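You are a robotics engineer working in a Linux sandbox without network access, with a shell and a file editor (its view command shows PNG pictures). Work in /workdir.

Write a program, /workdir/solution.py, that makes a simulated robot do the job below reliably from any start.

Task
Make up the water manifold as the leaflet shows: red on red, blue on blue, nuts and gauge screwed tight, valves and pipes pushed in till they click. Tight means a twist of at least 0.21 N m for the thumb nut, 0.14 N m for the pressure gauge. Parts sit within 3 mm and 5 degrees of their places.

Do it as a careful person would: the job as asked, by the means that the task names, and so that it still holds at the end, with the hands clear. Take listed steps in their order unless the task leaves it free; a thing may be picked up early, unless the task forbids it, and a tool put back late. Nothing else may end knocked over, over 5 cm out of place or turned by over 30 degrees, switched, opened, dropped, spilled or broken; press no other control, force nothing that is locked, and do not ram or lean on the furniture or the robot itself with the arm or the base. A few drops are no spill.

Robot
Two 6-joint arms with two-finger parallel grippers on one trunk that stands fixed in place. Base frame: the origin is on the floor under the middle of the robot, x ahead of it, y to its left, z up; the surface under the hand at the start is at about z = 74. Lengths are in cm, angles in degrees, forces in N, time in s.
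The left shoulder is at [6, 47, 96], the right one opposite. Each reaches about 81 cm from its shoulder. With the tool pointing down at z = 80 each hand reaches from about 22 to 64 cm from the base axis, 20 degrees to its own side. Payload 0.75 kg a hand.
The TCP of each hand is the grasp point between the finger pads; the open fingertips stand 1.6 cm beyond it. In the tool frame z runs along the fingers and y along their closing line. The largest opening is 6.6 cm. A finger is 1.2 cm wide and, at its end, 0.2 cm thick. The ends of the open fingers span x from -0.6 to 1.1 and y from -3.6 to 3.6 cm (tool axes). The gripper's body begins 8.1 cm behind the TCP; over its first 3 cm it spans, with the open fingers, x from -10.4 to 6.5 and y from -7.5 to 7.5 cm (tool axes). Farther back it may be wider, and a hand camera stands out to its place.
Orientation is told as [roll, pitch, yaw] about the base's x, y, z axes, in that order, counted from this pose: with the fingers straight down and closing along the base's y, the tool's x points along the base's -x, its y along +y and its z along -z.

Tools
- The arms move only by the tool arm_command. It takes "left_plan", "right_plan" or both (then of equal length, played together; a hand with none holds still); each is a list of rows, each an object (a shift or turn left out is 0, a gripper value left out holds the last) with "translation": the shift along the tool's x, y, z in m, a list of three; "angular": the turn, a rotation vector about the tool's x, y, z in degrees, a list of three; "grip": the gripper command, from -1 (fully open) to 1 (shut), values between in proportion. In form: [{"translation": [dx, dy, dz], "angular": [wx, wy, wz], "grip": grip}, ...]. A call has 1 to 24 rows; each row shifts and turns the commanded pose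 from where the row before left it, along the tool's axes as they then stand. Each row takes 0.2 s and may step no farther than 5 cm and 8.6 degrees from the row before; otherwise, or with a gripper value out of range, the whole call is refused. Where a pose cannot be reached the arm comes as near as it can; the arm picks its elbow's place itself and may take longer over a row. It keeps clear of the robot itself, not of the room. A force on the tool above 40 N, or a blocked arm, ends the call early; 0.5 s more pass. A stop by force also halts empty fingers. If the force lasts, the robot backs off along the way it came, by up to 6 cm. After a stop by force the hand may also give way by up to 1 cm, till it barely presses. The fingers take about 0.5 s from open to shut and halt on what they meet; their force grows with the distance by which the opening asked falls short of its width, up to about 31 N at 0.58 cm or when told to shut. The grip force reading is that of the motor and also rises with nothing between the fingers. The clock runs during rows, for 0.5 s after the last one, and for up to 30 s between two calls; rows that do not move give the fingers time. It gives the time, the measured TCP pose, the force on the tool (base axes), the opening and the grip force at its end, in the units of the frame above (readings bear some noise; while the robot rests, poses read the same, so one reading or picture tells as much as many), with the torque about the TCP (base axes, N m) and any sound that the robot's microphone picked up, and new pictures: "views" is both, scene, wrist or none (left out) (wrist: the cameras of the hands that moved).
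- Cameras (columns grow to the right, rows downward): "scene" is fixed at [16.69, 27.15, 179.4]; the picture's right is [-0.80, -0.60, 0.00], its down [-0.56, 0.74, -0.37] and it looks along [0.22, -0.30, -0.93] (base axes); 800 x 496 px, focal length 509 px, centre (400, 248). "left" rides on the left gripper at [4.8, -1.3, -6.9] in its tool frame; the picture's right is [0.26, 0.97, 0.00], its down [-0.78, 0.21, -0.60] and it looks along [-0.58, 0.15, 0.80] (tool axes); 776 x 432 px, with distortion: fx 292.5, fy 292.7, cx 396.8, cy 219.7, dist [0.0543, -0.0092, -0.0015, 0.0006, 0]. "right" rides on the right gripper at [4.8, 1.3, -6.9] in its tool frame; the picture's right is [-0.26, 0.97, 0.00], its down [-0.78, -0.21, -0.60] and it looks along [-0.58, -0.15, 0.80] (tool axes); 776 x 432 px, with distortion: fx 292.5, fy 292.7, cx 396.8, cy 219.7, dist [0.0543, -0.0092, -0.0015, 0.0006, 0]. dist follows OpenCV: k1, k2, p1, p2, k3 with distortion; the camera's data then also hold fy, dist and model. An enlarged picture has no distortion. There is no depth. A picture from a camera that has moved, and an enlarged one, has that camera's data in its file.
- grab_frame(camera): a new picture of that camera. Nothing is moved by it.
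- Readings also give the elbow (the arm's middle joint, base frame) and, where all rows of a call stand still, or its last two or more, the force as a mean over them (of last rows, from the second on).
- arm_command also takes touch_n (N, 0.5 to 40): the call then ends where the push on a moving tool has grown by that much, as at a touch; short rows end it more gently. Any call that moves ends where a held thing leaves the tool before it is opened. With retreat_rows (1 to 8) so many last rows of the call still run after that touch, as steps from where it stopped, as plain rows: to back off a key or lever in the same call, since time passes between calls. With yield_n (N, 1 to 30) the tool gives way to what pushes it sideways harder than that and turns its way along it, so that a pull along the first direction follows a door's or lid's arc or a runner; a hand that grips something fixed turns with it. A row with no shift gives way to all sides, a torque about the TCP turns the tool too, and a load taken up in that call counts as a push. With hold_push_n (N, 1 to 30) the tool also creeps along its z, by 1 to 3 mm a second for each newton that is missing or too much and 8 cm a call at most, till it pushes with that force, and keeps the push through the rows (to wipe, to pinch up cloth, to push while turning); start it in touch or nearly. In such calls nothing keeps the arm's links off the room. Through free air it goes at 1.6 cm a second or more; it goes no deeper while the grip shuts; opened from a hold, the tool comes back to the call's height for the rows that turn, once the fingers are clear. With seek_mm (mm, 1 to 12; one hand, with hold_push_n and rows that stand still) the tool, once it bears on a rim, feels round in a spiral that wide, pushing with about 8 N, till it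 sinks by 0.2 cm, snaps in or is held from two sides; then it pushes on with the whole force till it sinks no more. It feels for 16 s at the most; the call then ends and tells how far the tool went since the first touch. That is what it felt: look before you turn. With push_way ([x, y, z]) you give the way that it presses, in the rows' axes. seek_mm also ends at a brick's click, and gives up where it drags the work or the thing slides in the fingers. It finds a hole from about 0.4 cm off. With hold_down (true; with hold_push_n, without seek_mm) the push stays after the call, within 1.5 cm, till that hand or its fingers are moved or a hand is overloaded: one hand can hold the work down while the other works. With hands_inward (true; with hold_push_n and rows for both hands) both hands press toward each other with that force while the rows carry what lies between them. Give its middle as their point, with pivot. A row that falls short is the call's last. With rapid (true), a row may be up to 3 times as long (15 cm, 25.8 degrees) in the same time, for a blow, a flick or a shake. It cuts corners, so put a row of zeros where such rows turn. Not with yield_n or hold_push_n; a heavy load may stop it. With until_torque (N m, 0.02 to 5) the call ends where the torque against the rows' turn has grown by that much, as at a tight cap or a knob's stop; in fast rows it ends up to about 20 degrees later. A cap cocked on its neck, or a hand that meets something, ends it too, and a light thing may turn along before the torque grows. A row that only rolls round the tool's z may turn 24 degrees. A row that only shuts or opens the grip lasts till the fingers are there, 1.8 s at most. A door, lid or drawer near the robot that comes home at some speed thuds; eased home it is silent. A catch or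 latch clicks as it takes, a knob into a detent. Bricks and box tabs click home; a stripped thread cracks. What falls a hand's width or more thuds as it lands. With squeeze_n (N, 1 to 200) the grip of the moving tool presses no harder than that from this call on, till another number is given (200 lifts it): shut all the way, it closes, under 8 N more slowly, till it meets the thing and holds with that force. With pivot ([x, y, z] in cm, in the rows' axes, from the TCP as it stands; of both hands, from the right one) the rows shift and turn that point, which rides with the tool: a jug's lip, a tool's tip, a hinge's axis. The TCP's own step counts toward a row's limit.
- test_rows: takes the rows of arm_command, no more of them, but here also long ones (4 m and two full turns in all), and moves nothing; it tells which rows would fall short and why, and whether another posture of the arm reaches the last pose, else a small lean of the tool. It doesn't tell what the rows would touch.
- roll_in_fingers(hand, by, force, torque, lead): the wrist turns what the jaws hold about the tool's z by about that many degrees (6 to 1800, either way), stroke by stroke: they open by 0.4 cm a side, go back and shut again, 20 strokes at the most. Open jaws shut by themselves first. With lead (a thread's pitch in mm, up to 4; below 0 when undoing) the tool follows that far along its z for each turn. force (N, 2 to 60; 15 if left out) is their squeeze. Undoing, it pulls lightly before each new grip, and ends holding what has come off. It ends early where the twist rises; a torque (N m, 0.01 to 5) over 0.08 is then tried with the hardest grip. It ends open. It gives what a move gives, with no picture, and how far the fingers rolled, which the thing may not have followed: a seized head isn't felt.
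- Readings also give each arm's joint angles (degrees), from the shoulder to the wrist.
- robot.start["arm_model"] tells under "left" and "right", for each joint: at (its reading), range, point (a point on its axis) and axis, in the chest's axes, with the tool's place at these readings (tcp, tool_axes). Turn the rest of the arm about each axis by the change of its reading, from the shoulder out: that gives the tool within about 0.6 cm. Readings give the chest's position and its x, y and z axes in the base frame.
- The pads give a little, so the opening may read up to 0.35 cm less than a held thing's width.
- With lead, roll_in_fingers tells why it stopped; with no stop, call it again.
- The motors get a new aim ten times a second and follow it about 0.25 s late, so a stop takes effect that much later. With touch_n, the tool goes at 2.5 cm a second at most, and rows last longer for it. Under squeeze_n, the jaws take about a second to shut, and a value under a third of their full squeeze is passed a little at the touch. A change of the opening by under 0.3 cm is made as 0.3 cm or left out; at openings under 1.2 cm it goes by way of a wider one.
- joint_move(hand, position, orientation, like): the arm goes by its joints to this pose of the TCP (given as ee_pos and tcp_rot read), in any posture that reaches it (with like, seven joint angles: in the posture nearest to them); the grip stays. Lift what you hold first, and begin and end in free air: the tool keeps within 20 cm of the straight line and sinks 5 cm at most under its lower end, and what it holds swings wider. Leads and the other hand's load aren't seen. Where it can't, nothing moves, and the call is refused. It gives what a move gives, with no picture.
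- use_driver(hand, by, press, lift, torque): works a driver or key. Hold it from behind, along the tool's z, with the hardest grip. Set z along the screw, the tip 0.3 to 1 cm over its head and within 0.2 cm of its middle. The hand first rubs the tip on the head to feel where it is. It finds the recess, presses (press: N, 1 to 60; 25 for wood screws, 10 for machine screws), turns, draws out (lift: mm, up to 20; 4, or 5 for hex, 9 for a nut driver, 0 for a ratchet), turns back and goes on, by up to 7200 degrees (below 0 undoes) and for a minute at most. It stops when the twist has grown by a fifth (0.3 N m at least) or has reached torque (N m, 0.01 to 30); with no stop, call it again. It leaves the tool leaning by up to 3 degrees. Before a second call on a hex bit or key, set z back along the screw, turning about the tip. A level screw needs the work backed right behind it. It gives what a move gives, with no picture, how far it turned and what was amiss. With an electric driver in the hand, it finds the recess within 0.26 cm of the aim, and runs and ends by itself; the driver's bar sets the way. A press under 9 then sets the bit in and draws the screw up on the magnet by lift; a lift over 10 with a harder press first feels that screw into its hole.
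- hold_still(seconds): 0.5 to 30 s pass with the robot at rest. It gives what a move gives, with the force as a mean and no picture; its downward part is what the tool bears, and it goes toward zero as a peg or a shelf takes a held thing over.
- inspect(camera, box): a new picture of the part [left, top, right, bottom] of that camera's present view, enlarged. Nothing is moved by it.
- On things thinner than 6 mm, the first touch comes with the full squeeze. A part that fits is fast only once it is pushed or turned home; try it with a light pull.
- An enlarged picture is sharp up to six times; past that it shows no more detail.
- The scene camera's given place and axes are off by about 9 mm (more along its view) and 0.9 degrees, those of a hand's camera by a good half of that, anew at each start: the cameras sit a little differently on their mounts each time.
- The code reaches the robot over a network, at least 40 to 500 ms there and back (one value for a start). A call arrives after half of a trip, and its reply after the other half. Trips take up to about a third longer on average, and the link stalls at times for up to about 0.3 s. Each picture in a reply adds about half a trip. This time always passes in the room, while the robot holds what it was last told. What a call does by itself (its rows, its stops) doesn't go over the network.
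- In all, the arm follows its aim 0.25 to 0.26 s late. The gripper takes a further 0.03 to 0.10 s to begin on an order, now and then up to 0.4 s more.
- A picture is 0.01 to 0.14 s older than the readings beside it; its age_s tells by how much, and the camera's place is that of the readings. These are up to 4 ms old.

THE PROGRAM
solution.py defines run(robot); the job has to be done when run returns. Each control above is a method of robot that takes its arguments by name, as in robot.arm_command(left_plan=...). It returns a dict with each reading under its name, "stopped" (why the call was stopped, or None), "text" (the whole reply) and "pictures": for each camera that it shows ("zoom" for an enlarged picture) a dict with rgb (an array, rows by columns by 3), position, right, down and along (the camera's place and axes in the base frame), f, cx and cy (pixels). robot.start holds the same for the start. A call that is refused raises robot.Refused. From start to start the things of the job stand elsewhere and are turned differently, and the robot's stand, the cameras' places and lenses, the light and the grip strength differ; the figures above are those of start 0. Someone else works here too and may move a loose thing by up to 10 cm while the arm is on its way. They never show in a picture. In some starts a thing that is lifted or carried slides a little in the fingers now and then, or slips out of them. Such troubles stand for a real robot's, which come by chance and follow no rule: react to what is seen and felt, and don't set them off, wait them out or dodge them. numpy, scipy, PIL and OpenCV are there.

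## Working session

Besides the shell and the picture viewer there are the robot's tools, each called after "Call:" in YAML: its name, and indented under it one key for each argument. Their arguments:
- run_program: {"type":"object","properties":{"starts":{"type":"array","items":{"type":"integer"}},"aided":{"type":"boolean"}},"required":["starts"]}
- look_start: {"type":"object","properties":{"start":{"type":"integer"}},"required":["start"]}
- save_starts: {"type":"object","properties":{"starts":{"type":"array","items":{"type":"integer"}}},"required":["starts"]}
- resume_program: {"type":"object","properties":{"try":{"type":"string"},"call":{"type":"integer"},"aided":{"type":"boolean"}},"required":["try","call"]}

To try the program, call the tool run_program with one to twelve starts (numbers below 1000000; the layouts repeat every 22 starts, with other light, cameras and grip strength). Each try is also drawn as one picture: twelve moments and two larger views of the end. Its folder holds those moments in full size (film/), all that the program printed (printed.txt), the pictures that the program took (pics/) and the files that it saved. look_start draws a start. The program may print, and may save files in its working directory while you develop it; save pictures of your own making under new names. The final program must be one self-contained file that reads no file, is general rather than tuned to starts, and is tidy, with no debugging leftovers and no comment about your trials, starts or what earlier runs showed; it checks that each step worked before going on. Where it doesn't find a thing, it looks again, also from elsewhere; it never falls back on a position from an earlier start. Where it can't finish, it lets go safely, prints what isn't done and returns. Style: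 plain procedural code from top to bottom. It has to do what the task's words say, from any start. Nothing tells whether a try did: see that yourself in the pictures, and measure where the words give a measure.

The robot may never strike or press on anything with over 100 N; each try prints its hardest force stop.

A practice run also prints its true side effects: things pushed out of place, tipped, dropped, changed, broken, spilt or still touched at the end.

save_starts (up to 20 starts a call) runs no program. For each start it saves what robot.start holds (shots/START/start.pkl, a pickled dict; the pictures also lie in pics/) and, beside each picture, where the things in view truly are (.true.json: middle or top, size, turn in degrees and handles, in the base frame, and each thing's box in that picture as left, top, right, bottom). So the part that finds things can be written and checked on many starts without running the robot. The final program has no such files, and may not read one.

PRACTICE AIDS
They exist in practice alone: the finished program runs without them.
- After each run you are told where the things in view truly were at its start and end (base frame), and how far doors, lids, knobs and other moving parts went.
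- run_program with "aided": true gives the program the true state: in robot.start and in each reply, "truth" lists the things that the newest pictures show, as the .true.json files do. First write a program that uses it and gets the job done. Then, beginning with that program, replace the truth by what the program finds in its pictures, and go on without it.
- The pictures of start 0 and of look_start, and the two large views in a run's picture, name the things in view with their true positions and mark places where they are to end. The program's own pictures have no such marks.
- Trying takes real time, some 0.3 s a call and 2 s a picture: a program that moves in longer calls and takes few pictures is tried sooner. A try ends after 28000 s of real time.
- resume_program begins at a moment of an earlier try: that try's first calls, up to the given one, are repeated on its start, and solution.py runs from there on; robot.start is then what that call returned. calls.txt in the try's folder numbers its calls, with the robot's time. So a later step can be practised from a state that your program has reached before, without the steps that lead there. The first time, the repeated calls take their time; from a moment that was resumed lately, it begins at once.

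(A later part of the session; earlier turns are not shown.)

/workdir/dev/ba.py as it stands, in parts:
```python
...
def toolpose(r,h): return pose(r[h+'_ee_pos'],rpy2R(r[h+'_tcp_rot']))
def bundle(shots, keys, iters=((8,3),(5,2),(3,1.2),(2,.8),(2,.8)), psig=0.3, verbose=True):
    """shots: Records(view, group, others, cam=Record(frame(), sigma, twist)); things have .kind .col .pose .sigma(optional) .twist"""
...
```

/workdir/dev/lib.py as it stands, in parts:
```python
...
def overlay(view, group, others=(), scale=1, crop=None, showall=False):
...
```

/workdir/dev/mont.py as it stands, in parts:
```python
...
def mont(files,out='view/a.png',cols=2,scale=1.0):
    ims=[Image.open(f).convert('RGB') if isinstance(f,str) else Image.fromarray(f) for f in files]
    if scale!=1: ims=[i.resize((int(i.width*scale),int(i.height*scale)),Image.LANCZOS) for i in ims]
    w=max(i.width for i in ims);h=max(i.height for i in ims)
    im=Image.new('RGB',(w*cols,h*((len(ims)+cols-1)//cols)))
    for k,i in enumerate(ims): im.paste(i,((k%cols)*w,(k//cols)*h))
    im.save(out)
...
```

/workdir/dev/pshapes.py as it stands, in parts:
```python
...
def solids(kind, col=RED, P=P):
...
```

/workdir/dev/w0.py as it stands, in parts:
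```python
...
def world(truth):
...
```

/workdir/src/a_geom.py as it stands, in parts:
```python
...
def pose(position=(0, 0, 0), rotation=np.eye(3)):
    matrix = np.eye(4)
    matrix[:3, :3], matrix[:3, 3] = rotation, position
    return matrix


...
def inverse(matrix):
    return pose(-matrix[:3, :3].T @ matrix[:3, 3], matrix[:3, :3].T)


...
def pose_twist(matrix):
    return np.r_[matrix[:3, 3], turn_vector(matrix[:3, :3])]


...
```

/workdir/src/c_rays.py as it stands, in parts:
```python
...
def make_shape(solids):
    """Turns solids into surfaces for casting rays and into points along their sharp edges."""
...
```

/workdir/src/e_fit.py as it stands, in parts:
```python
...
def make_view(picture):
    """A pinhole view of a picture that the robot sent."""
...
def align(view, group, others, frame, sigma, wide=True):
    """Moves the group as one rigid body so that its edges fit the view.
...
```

View /workdir/view/a.png

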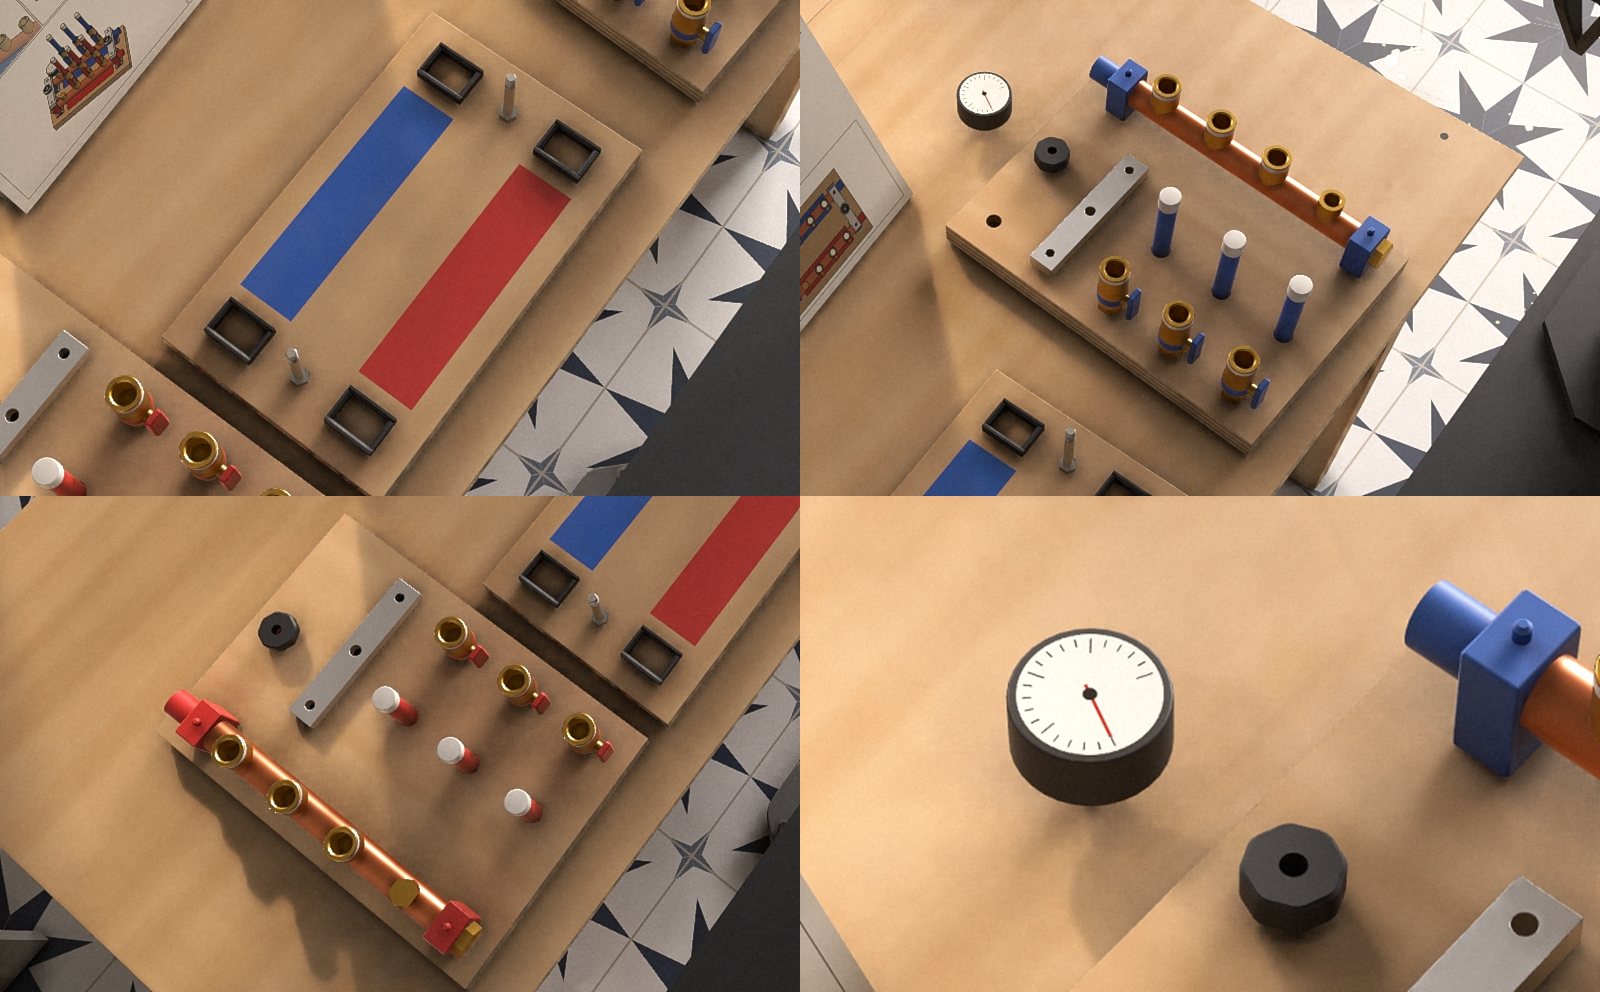

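View /workdir/view/b.png

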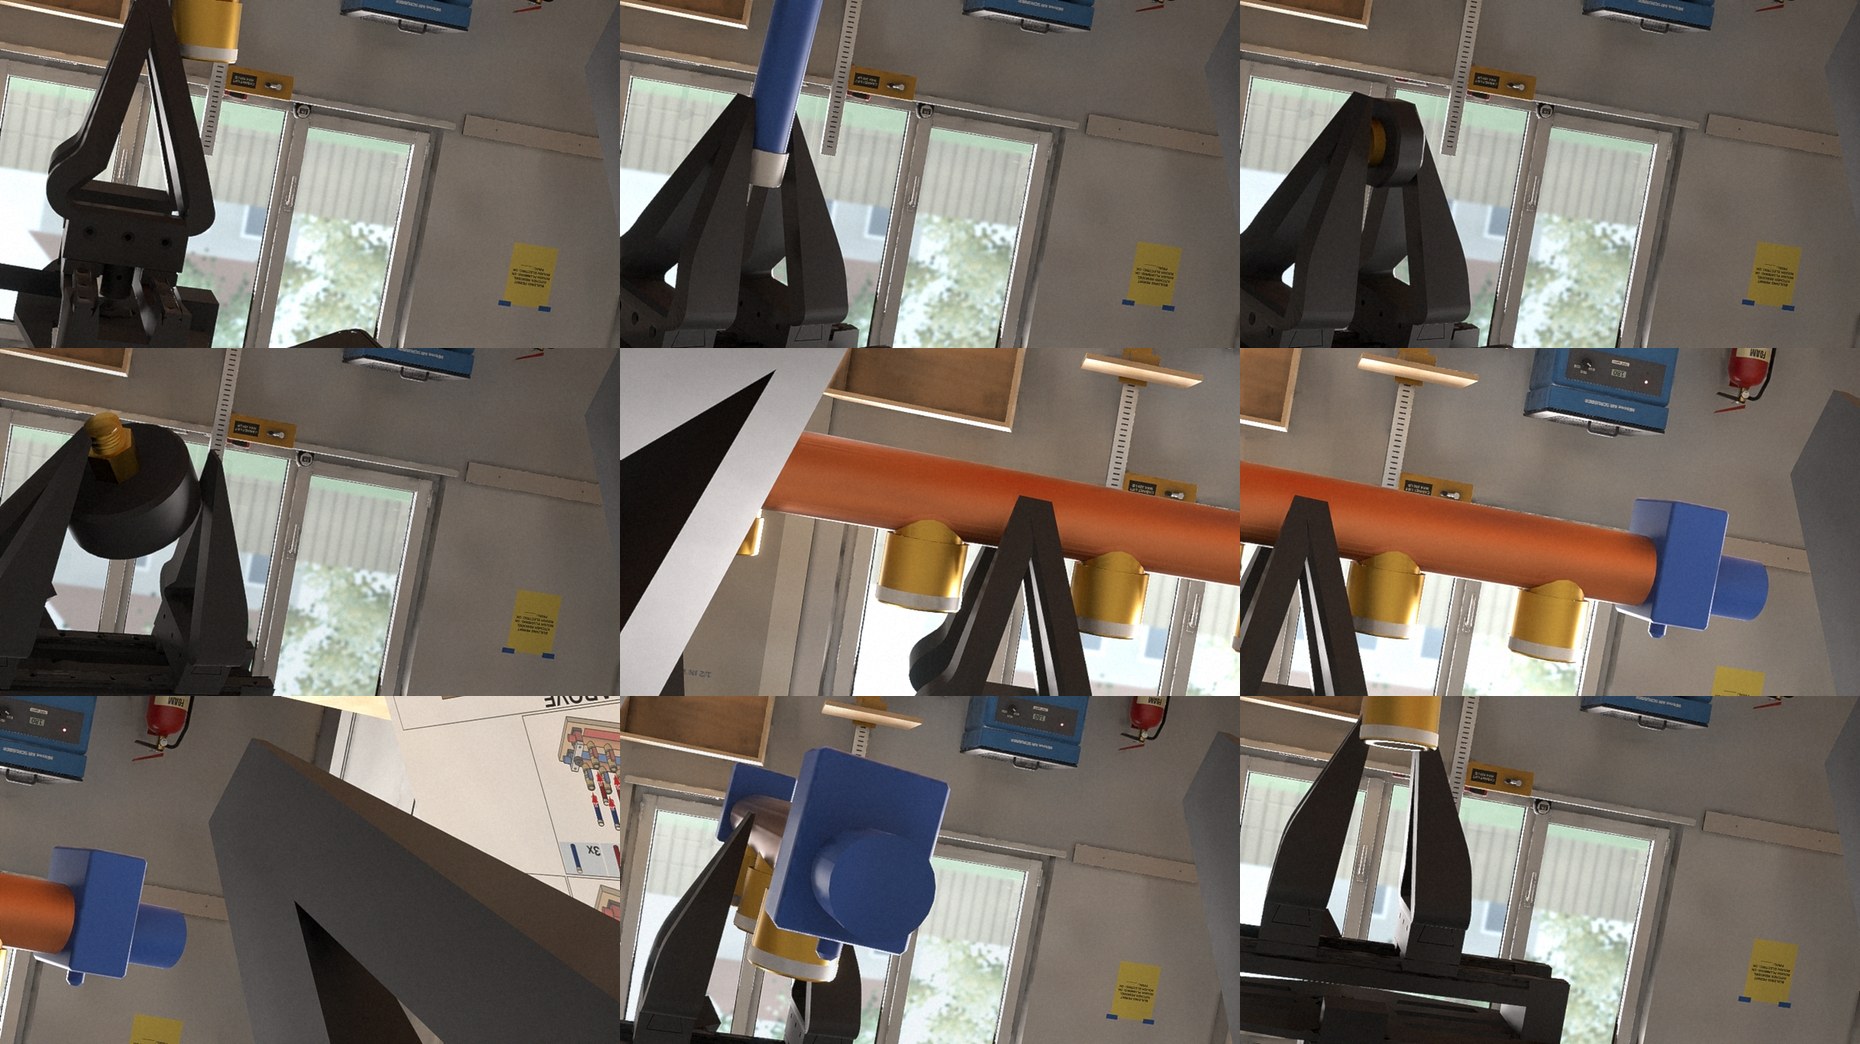

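```bash
cd /workdir && cat > dev/m1.py <<'EOF'
__import__('sys').path.insert(0,'/workdir/dev')
from ba import *
L=pickle.load(open('runs/004_start0/log.pkl','rb'))
for t in L[0][2]['truth']: print(t['name'],t['centre'],t['size'] if 'size' in t else '',t['yaw'],t['foot_top_z'])
W=world(L[0][2]['truth'])
table=Record(pose=np.eye(4),shape=make_shape([box((26,100),(-80,80),(70,74),WOOD)]))
trays=[Record(pose=h.pose@pose((0,s*9.5,0)),shape=make_shape([box((-15,15),(-12,12),(-2.4,0),WOOD)])) for h,s in ((W[1],-1),(W[3],1))]
print([w.kind for w in W])
shots=[]
ims=[]
for i,l in enumerate(L):
    for cam,p in l[2].get('pictures',{}).items():
        if i in (0,2,51): continue
        v=make_view(p)
        others=[table]+trays
        if cam=='zoom':
            r=align(v,W,others,pose((42,0,76)),[1.2,1.2,1,.5,.5,.6])
        else:
            T=toolpose(l[2],cam); w=l[2][cam+'_gripper_width']
            others=others+[Record(pose=T@pose((0,s*w/2,0)),shape=make_shape(solids('finger',c))) for s,c in ((1,RED),(-1,BLUE))]
            r=align(v,W,others,T,[.8,.8,.8,2.5,2.5,2.5])
            print(i,cam,T[:3,3],'share %.2f'%r.share,r.count,pose_twist(inverse(T)@inverse(r.move)@T))
        v.pose=inverse(r.move)@v.pose
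        shots.append(Record(view=v,group=W,others=others,cam=Record(sigma=np.array([1,1,1,1,1,1.])),share=r.share,i=i))
pickle.dump((shots,W),open('/tmp/m1.pkl','wb'))
mont([overlay(s.view,W,s.others) for s in shots[4:10]],cols=2)
EOF
python3 dev/m1.py
```

```text
manifold backboard [40.3, -0.4, 78.3] [33.0, 20.0, 8.7] -89.0 [74.0, 82.7]
hot header [46.8, 38.2, 79.4] [31.0, 3.2, 6.0] 1.0 [76.4, 82.4]
clamp bar [54.1, 26.9, 77.0] [2.4, 13.6, 1.2] 1.0 [76.4, 77.6]
cold header [45.3, -44.5, 79.4] [31.0, 3.2, 6.0] -3.0 [76.4, 82.4]
clamp bar [52.8, -33.3, 77.0] [2.4, 13.6, 1.2] -3.0 [76.4, 77.6]
shutoff valve [34.0, 20.9, 78.2] [2.6, 3.8, 7.6] -89.0 [74.4, 82.0]
branch pipe [34.4, 27.9, 79.3] [1.8, 1.8, 10.0] -89.0 [74.3, 84.3]
shutoff valve [40.5, 21.1, 78.2] [2.6, 3.8, 7.6] -89.0 [74.4, 82.0]
branch pipe [40.9, 28.1, 79.3] [1.8, 1.8, 10.0] -89.0 [74.3, 84.3]
shutoff valve [47.0, 21.2, 78.2] [2.6, 3.8, 7.6] -89.0 [74.4, 82.0]
branch pipe [47.4, 28.2, 79.3] [1.8, 1.8, 10.0] -89.0 [74.3, 84.3]
thumb nut [60.4, 29.6, 77.2] [3.2, 3.2, 1.7] -89.0 [76.4, 78.1]
shutoff valve [32.8, -26.9, 78.2] [2.6, 3.8, 7.6] -93.0 [74.4, 82.0]
branch pipe [33.1, -33.9, 79.3] [1.8, 1.8, 10.0] -93.0 [74.3, 84.3]
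shutoff valve [39.3, -27.2, 78.2] [2.6, 3.8, 7.6] -93.0 [74.4, 82.0]
branch pipe [39.6, -34.2, 79.3] [1.8, 1.8, 10.0] -93.0 [74.3, 84.3]
['board', 'header', 'bar', 'header', 'bar', 'valve', 'pipe', 'valve', 'pipe', 'valve', 'pipe', 'nut', 'valve', 'pipe', 'valve', 'pipe']
7 left [36.09  8.27 95.44] share 0.61 1513 [-0.17  0.11 -0.25  3.24  0.4   0.6 ]
8 left [36.29  7.91 89.04] share 0.43 1419 [-0.09  0.16 -0.35  2.92  0.27  0.04]
9 left [32.29  3.25 88.46] share 0.62 1360 [-0.4   0.3  -0.32  1.45  4.08 -0.28]
10 left [37.91  0.06 88.58] share 0.72 1222 [ 0.4   1.07 -0.22  4.28 -0.81 -0.93]
11 left [35.07 13.75 89.14] share 0.64 1567 [ 0.04  0.03  0.07  2.32 -3.01 -0.49]
12 left [41.86 10.09 90.37] share 0.68 1216 [-0.29 -0.44  0.2  -1.8  -3.86 -0.09]
13 left [35.2  10.18 92.19] share 0.68 1638 [-0.14  0.04 -0.27  3.47  0.27  1.56]
14 left [38.04 25.76 94.43] share 0.64 1564 [-0.1  -0.07 -0.56  2.35  1.87  0.05]
15 left [44.5  28.17 92.37] share 0.60 1224 [-0.01 -0.08 -0.37  1.86  0.65  0.11]
16 left [40.11 35.81 91.37] share 0.68 969 [-0.53  0.01 -0.56  1.1  -2.11 -0.43]Traceback (most recent call last):
  File "/workdir/dev/m1.py", line 19, in <module>
    T=toolpose(l[2],cam); w=l[2][cam+'_gripper_width']
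  File "/workdir/dev/ba.py", line 5, in toolpose
    def toolpose(r,h): return pose(r[h+'_ee_pos'],rpy2R(r[h+'_tcp_rot']))
                                   ~^^^^^^^^^^^^^
KeyError: 'left_ee_pos'
```

View /workdir/view/a.png

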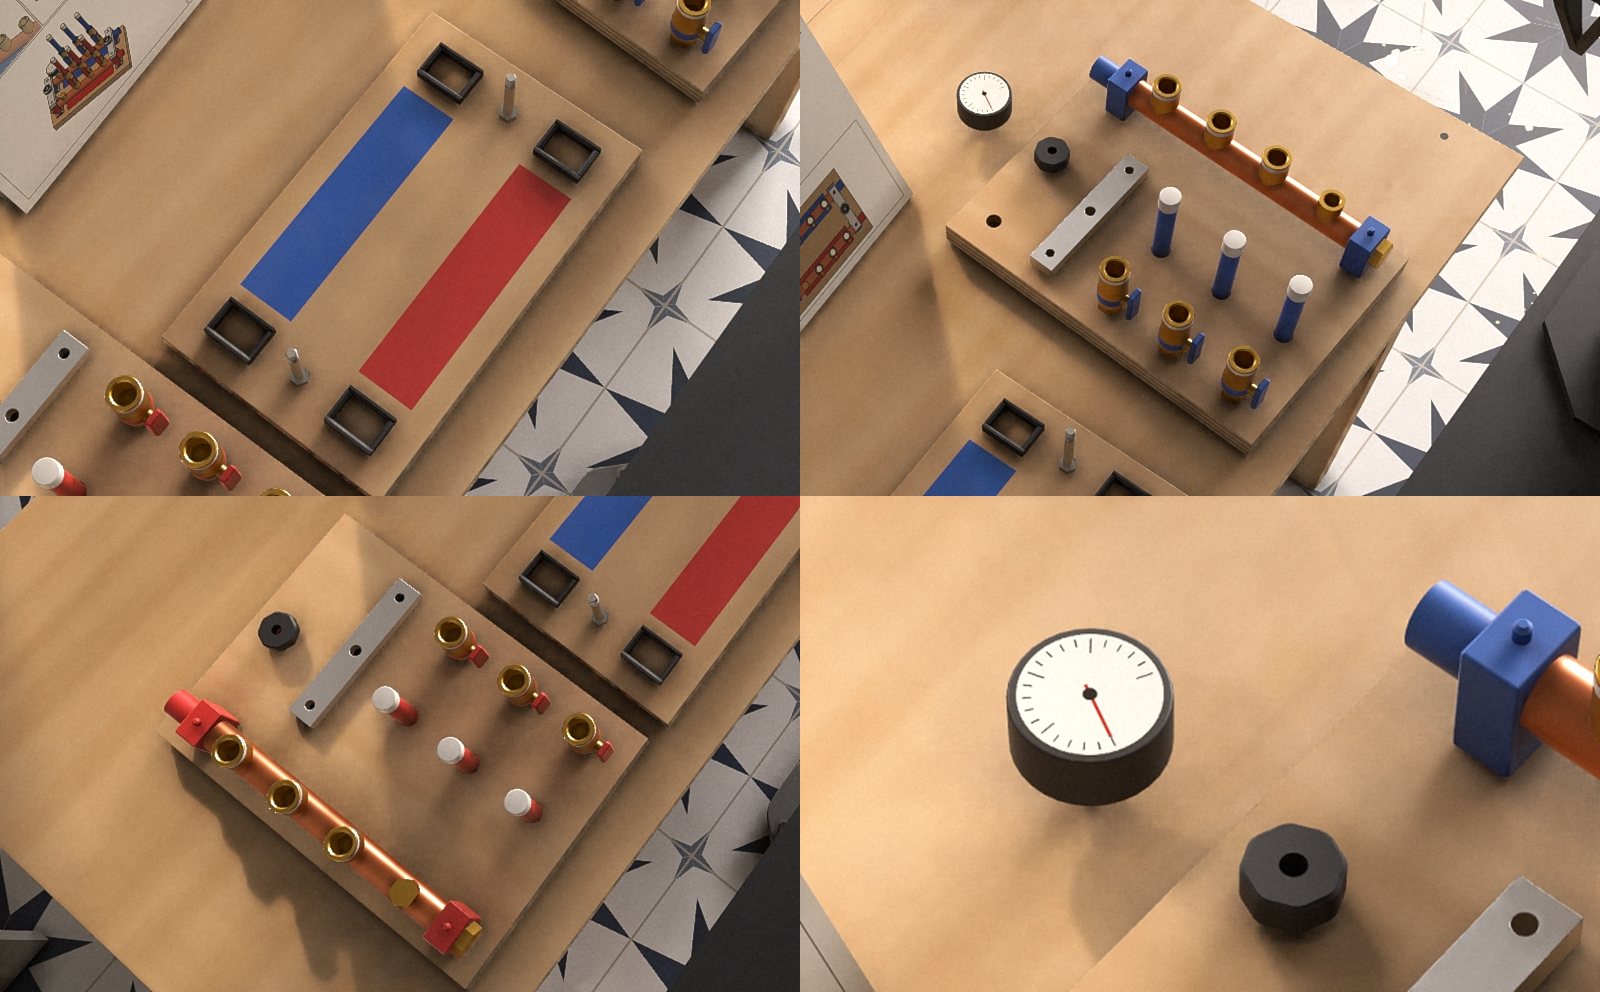

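```bash
cd /workdir && sed -i 's/if i in (0,2,51): continue/if i in (0,2,38,51): continue/; s/^for t in L\[0\].*$//' dev/m1.py && cat >> dev/m1.py <<'EOF'
good=[s for s in shots if s.share>0.4]
for w in W[1:]: w.sigma=np.array([.1,.1,.02,.1,.1,1.]) if w.kind!='nut' else np.array([.1,.1,.02,.1,.1,10.])
keys=[k for k in P if not k.startswith('f') and not k.startswith('ga') and k not in('gsr','gsz','ghr','thr')]
t=time.time()
bundle(good,keys,iters=((4,2),(3,1.2),(2,.8),(2,.8)))
print(time.time()-t)
pickle.dump((shots,W,dict(P)),open('/tmp/m1.pkl','wb'))
mont([overlay(s.view,W,s.others,scale=2) for s in (shots[5],shots[12])],cols=1)
EOF
python3 dev/m1.py
```

```text
['board', 'header', 'bar', 'header', 'bar', 'valve', 'pipe', 'valve', 'pipe', 'valve', 'pipe', 'nut', 'valve', 'pipe', 'valve', 'pipe']
7 left [36.09  8.27 95.44] share 0.61 1513 [-0.17  0.11 -0.25  3.24  0.4   0.6 ]
8 left [36.29  7.91 89.04] share 0.43 1419 [-0.09  0.16 -0.35  2.92  0.27  0.04]
9 left [32.29  3.25 88.46] share 0.62 1360 [-0.4   0.3  -0.32  1.45  4.08 -0.28]
10 left [37.91  0.06 88.58] share 0.72 1222 [ 0.4   1.07 -0.22  4.28 -0.81 -0.93]
11 left [35.07 13.75 89.14] share 0.64 1567 [ 0.04  0.03  0.07  2.32 -3.01 -0.49]
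12 left [41.86 10.09 90.37] share 0.68 1216 [-0.29 -0.44  0.2  -1.8  -3.86 -0.09]
13 left [35.2  10.18 92.19] share 0.68 1638 [-0.14  0.04 -0.27  3.47  0.27  1.56]
14 left [38.04 25.76 94.43] share 0.64 1564 [-0.1  -0.07 -0.56  2.35  1.87  0.05]
15 left [44.5  28.17 92.37] share 0.60 1224 [-0.01 -0.08 -0.37  1.86  0.65  0.11]
16 left [40.11 35.81 91.37] share 0.68 969 [-0.53  0.01 -0.56  1.1  -2.11 -0.43]
40 right [35.95 -8.25 94.95] share 0.70 1399 [ 0.22 -0.64  0.06 -1.6  -0.46  3.79]
41 right [36.21 -8.02 88.5 ] share 0.61 1286 [ 0.2  -0.24  0.2  -0.91 -0.87  3.59]
42 right [32.15 -3.26 87.96] share 0.64 1478 [-0.08  0.02 -0.39 -0.37  1.03  3.8 ]
43 right [37.87 -0.32 88.09] share 0.61 1613 [ 0.21 -0.32 -0.19 -1.82 -0.3   3.61]
44 right [ 35.18 -13.88  88.92] share 0.75 1671 [ 0.3  -0.24  0.04 -0.55 -0.52  3.67]
45 right [ 41.89 -10.09  90.18] share 0.72 1352 [ 0.31 -0.06  0.21 -0.22 -0.8   4.01]
46 right [ 38.1  -31.89  94.57] share 0.65 1198 [-0.08  0.15 -0.35  1.15  0.55  4.  ]
47 right [ 51.82 -31.95  90.27] share 0.51 571 [ 0.3   0.48 -0.22  2.51 -1.04  2.75]
48 right [ 40.06 -39.86  91.48] share 0.62 1167 [-0.08 -0.16 -0.57  0.03  1.58  3.81]
49 right [ 39.98 -39.88  91.49] share 0.60 740 [-0.23  0.03 -0.63  0.49  2.18  4.07]
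50 right [ 39.98 -39.88  91.5 ] share 0.58 766 [-0.11 -0.06 -0.63  0.29  1.62  3.9 ]
shares [0.93 0.86 0.9  0.85 0.87 0.95 0.89 0.8  0.93 0.88 0.86 0.86 0.72 0.86 0.87 0.9  0.92 0.92 0.96 0.83 0.68 0.8  0.81 0.86]
bt=2.026, sx=9.985, sy0=3.129, sy1=7.879, px=12.801, py=5.505, pox=1.525, poy=2.007, pw=0.341, ph=0.935, str_=0.400?, sth=8.786, hexr=0.673, hexh=0.969?, bx=1.054, by=1.548, bh=4.095, pegr=0.380?, pegh=0.524?, tr=1.215, tz=2.626, inr=1.100?, inx=16.110, plr=1.190, plx=14.723, p0=-8.696, p1=-2.916, p2=2.897, p3=8.707, pr=1.199, ptop=6.002, pb0=5.465, pb1=5.843, pbr=1.305, pin=0.800?, pch=0.150?, gr=1.072, gtop=5.228?, gin=0.617, cr=0.986, ctop=5.087?, vsp=0.750?, vs1=2.038, vhr=1.158, vh1=3.198?, vr=1.231, vr0=3.637, vr1=4.546, vb0=7.044, vb1=7.545, vbr=1.257, hy0=1.949, hy1=2.418, hx=0.605, hz0=2.681, hz1=5.907, hs=3.913?, qr=0.764, qc=0.935, qz=8.861, nr=1.472, nz=0.655?, nh=0.396?, nb=0.841?, br=0.422, bpr=0.341
21.301039218902588
```

View /workdir/view/a.png

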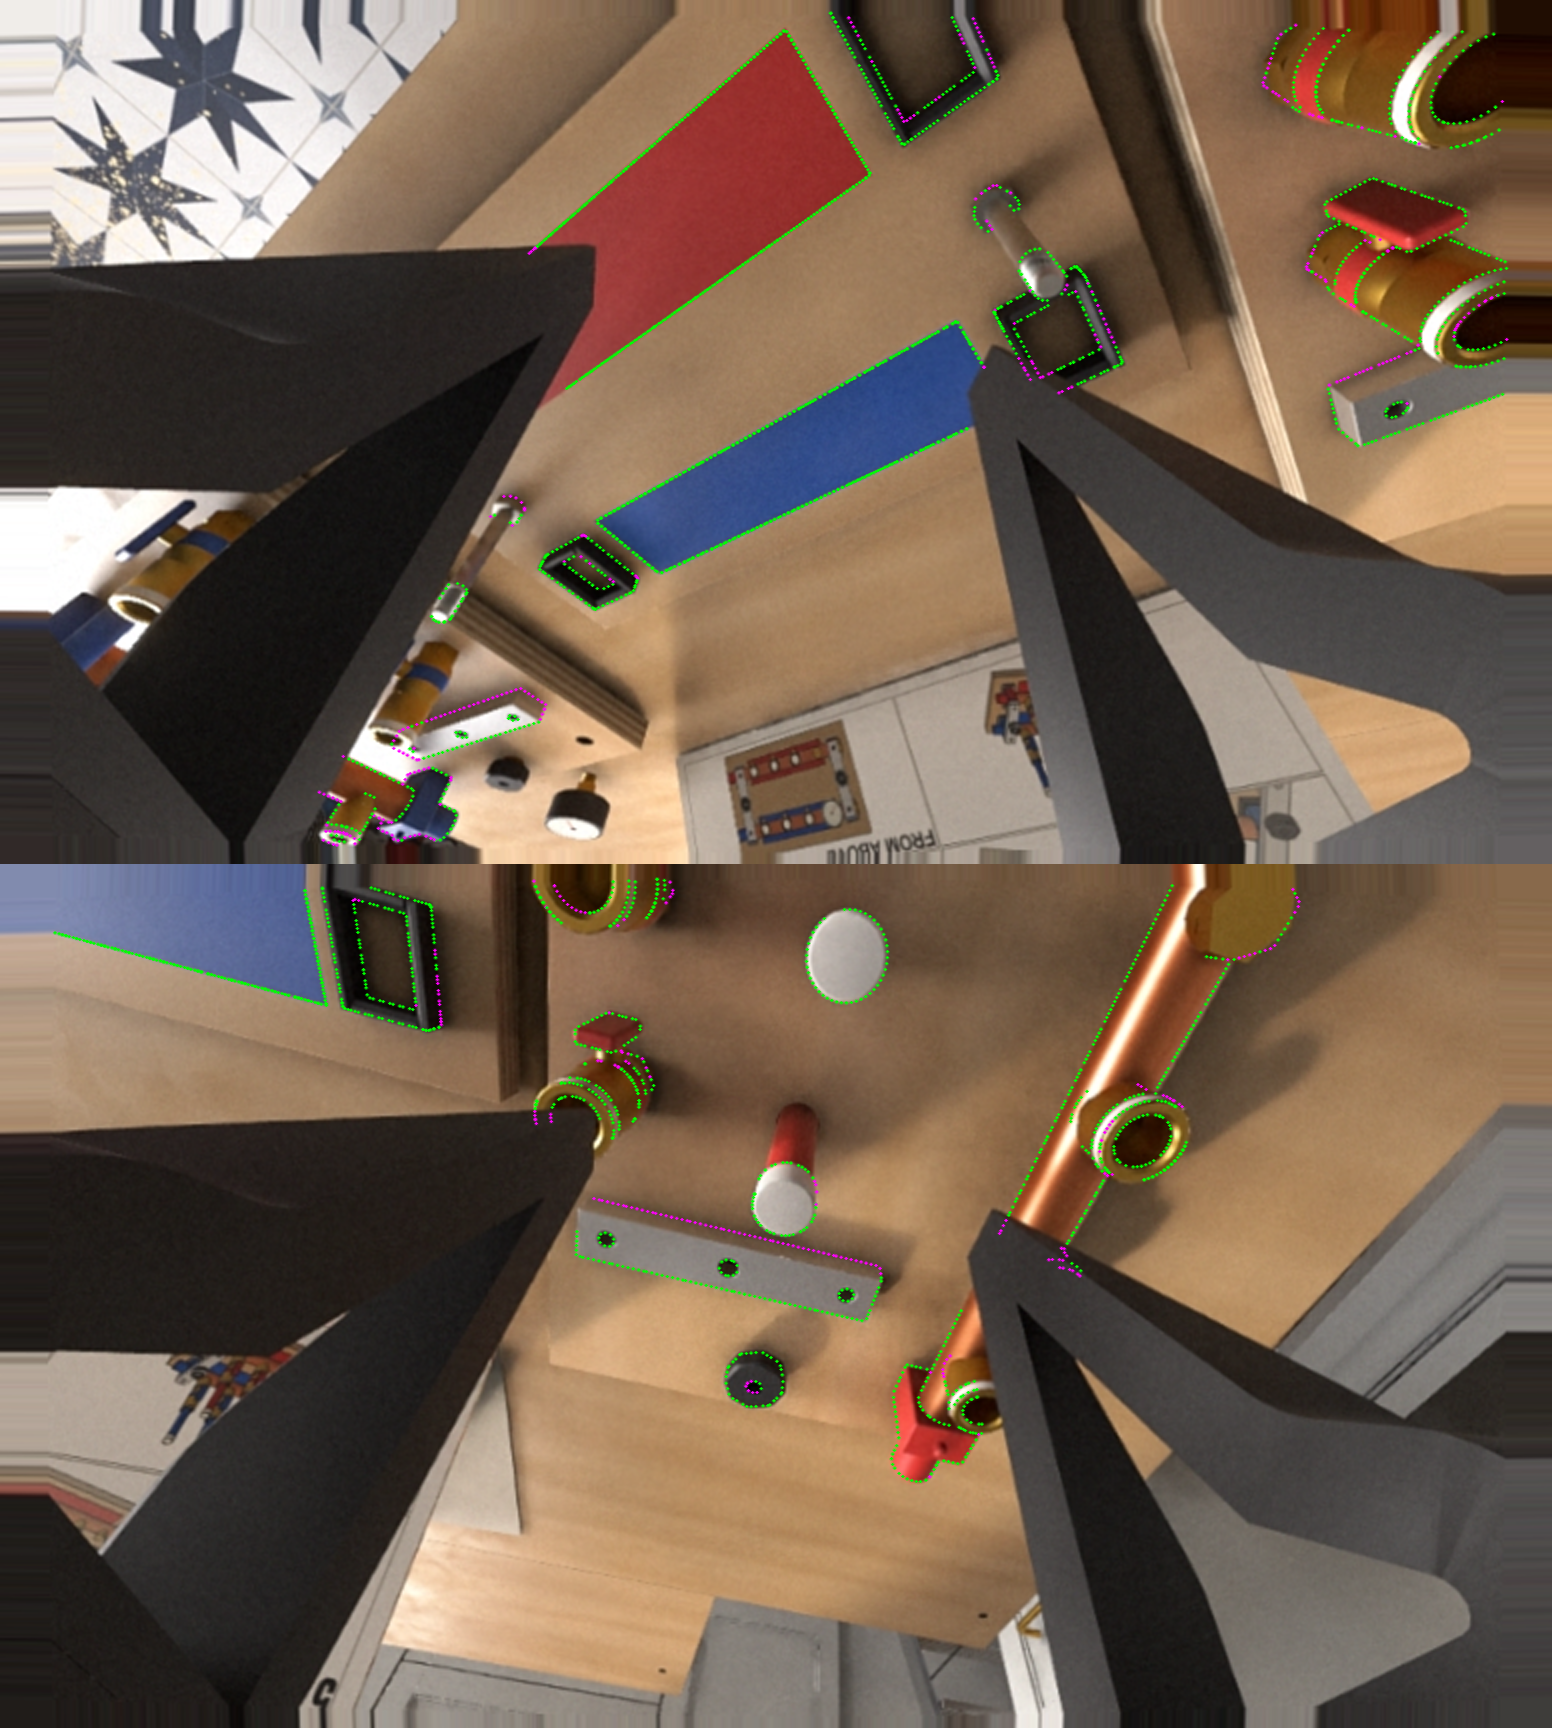

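```bash
cd /workdir && python3 - <<'EOF'
import pickle, json, numpy as np
L=pickle.load(open('runs/004_start0/log.pkl','rb'))
s=L[0][2]
print([k for k in s])
for h in ('left','right'):
    m=s['arm_model'][h]
    print(json.dumps(m) if not hasattr(m,'keys') else {k:v for k,v in m.items()})
print(L[20][2]['text'])
print({k:v for k,v in s['pictures']['left'].items() if k!='rgb'})
EOF
sed -n '/^def run/,$p' runs/004_start0/solution.py
```

```text
['stopped', 'text', 'time_s', 'left_ee_pos', 'left_tcp_rot', 'left_force', 'left_ft_torque', 'left_gripper_width', 'left_grasp_force', 'left_joint angles', 'left_elbow', 'right_ee_pos', 'right_tcp_rot', 'right_force', 'right_ft_torque', 'right_gripper_width', 'right_grasp_force', 'right_joint angles', 'right_elbow', 'chest position', 'chest axes', 'truth', 'pictures', 'arm_model']
{'at': [54.31, 28.22, 0.0, 61.99, 0.05, 90.62, 54.29], 'range': [[-175.0, 175.0], [-104.0, 70.0], [0.0, 0.0], [2.0, 178.0], [-175.0, 175.0], [-105.0, 126.0], [-175.0, 175.0]], 'point': [[6.0, 47.0, -4.81], [6.0, 47.0, 0.0], [6.0, 47.0, 0.0], [17.34, 31.22, 23.62], [29.01, 14.97, 23.54], [34.84, 6.85, 23.51], [34.74, 6.97, 13.04]], 'axis': [[0.0, 0.0, -1.0], [0.8122, 0.5834, 0.0], [0.0, 0.0, 0.0], [0.8122, 0.5834, 0.0], [-0.5834, 0.8122, 0.0036], [0.8122, 0.5834, -0.001], [0.0092, -0.0112, 0.9999]], 'slides': [False, False, False, False, False, False, False], 'tcp': [34.66, 7.07, 3.54], 'tool_axes': [[-1.0, -0.0004, 0.0084], [-0.0004, 0.9999, 0.0112], [-0.0084, 0.0112, -0.9999]]}
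{'at': [18.83, 5.51, 0.0, 95.87, -0.07, 79.31, 18.72], 'range': [[-175.0, 175.0], [-104.0, 70.0], [0.0, 0.0], [2.0, 178.0], [-175.0, 175.0], [-105.0, 126.0], [-175.0, 175.0]], 'point': [[6.0, -47.0, -4.8], [6.0, -47.0, 0.0], [6.0, -47.0, 0.0], [14.34, -44.16, 29.29], [32.89, -37.83, 25.34], [42.17, -34.66, 23.37], [42.06, -34.72, 12.9]], 'axis': [[0.0, 0.0, 1.0], [-0.3228, 0.9465, 0.0], [0.0, 0.0, 0.0], [-0.3228, 0.9465, 0.0], [0.9279, 0.3165, -0.1973], [-0.323, 0.9464, -0.0012], [-0.011, -0.005, -0.9999]], 'slides': [False, False, False, False, False, False, False], 'tcp': [41.96, -34.76, 3.4], 'tool_axes': [[-0.9999, -0.0014, 0.0102], [-0.0014, 1.0, -0.005], [-0.0102, -0.005, -0.9999]]}
time_s: 35.5
left_ee_pos: [40.14, 35.88, 91.4]
left_tcp_rot: [-1.4, -0.1, -70.1]
left_force: [-5.8, 0.6, -7.0]
left_ft_torque: [-0.07, -0.33, 0.0]
left_gripper_width: 6.6
left_grasp_force: 0.2
left_joint angles: [17.6, 7.0, 0.0, 110.1, 1.0, 64.0, -53.0]
left_elbow: [15.12, 44.1, 125.1]
right_ee_pos: [25.25, -55.03, 101.85]
right_tcp_rot: [0.6, 0.0, 0.0]
right_force: [8.4, -2.4, 2.5]
right_ft_torque: [-0.17, -0.17, -0.03]
right_gripper_width: 6.6
right_grasp_force: 0.1
right_joint angles: [-23.2, -28.0, 0.0, 124.7, 0.5, 83.6, -23.3]
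right_elbow: [-2.1, -43.51, 125.3]
left joints allow a turn about the tool's z of: [120.0, -220.0]
chest position: [0.02, 0.0, 96.01]
chest axes: [[1.0, 0.0, 0.0], [0.0, 1.0, 0.0], [0.0, 0.0, 1.0]]
{'position': array([ 29.97,   5.61, 106.59]), 'right': array([-0.2566,  0.9664,  0.0133]), 'down': array([0.7798, 0.1989, 0.5935]), 'along': array([ 0.5709,  0.1627, -0.8047]), 'f': 292.5, 'cx': 396.8, 'cy': 219.7, 'fy': 292.7, 'dist': array([ 0.0543, -0.0092, -0.0015,  0.0006,  0.    ]), 'model': 'radial', 'age_s': 0.03}
def run(robot):
    b = Bot(robot)
    try:
        b.go('left', [25, 55, 102], toolR(0))
        r = b.go('right', [25, -55, 102], toolR(0), views='scene')
        print(r['text'])
        for box in ([300, 190, 470, 360], [370, 60, 570, 240], [160, 270, 380, 470], [370, 70, 440, 130]):
            b.call('inspect', camera='scene', box=box)
        for p, az, lean in (([36, 8, 95], -50, 0), ([36, 8, 88], -50, 0), ([32, 3, 88], 0, 0), ([38, 0, 90], -55, 20), ([35, 14, 90], -90, 0), ([42, 10, 90], -140, 0), ([35, 10, 92], -50, -15), ([38, 26, 95], 0, 0), ([45, 28, 92], 0, 0), ([40, 36, 92], -70, 0)):
            r = b.go('left', p, toolR(az, lean), views='wrist')
        print(r['text'])
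        for d in ([0.1, 0, 0], [0.1, 0, 0], [0.1, 0, 0], [0.1, 0, 0], [0.3, 0, 0], [-0.1, 0, 0], [-0.1, 0, 0], [-0.3, 0, 0], [-.5, 0, 0], [0, .2, 0], [0, .2, 0], [0, .5, 0], [0, -.2, 0], [0, -.5, 0], [0, 0, .2], [0, 0, .2], [0, 0, .5], [0, 0, -.2], [0, 0, -.5], [0, 0, 0], [0, 0, 0]):
            b.go('left', b.cmd['left'][0] + d)
        b.call('grab_frame', camera='left')
        b.go('left', [25, 55, 102], toolR(0))
        for p, az, lean in (([36, -8, 95], 50, 0), ([36, -8, 88], 50, 0), ([32, -3, 88], 0, 0), ([38, 0, 90], 55, 20), ([35, -14, 90], 90, 0), ([42, -10, 90], 140, 0), ([38, -32, 95], 0, 0), ([52, -32, 90], 0, 0), ([40, -40, 92], 70, 0)):
            r = b.go('right', p, toolR(az, lean), views='wrist')
        b.grip('right', 0, views='wrist')
        b.grip('right', 1, views='wrist')
        b.call('inspect', camera='right', box=[297, 120, 497, 320])
        b.grip('right', -1)
    finally:
        save()
```

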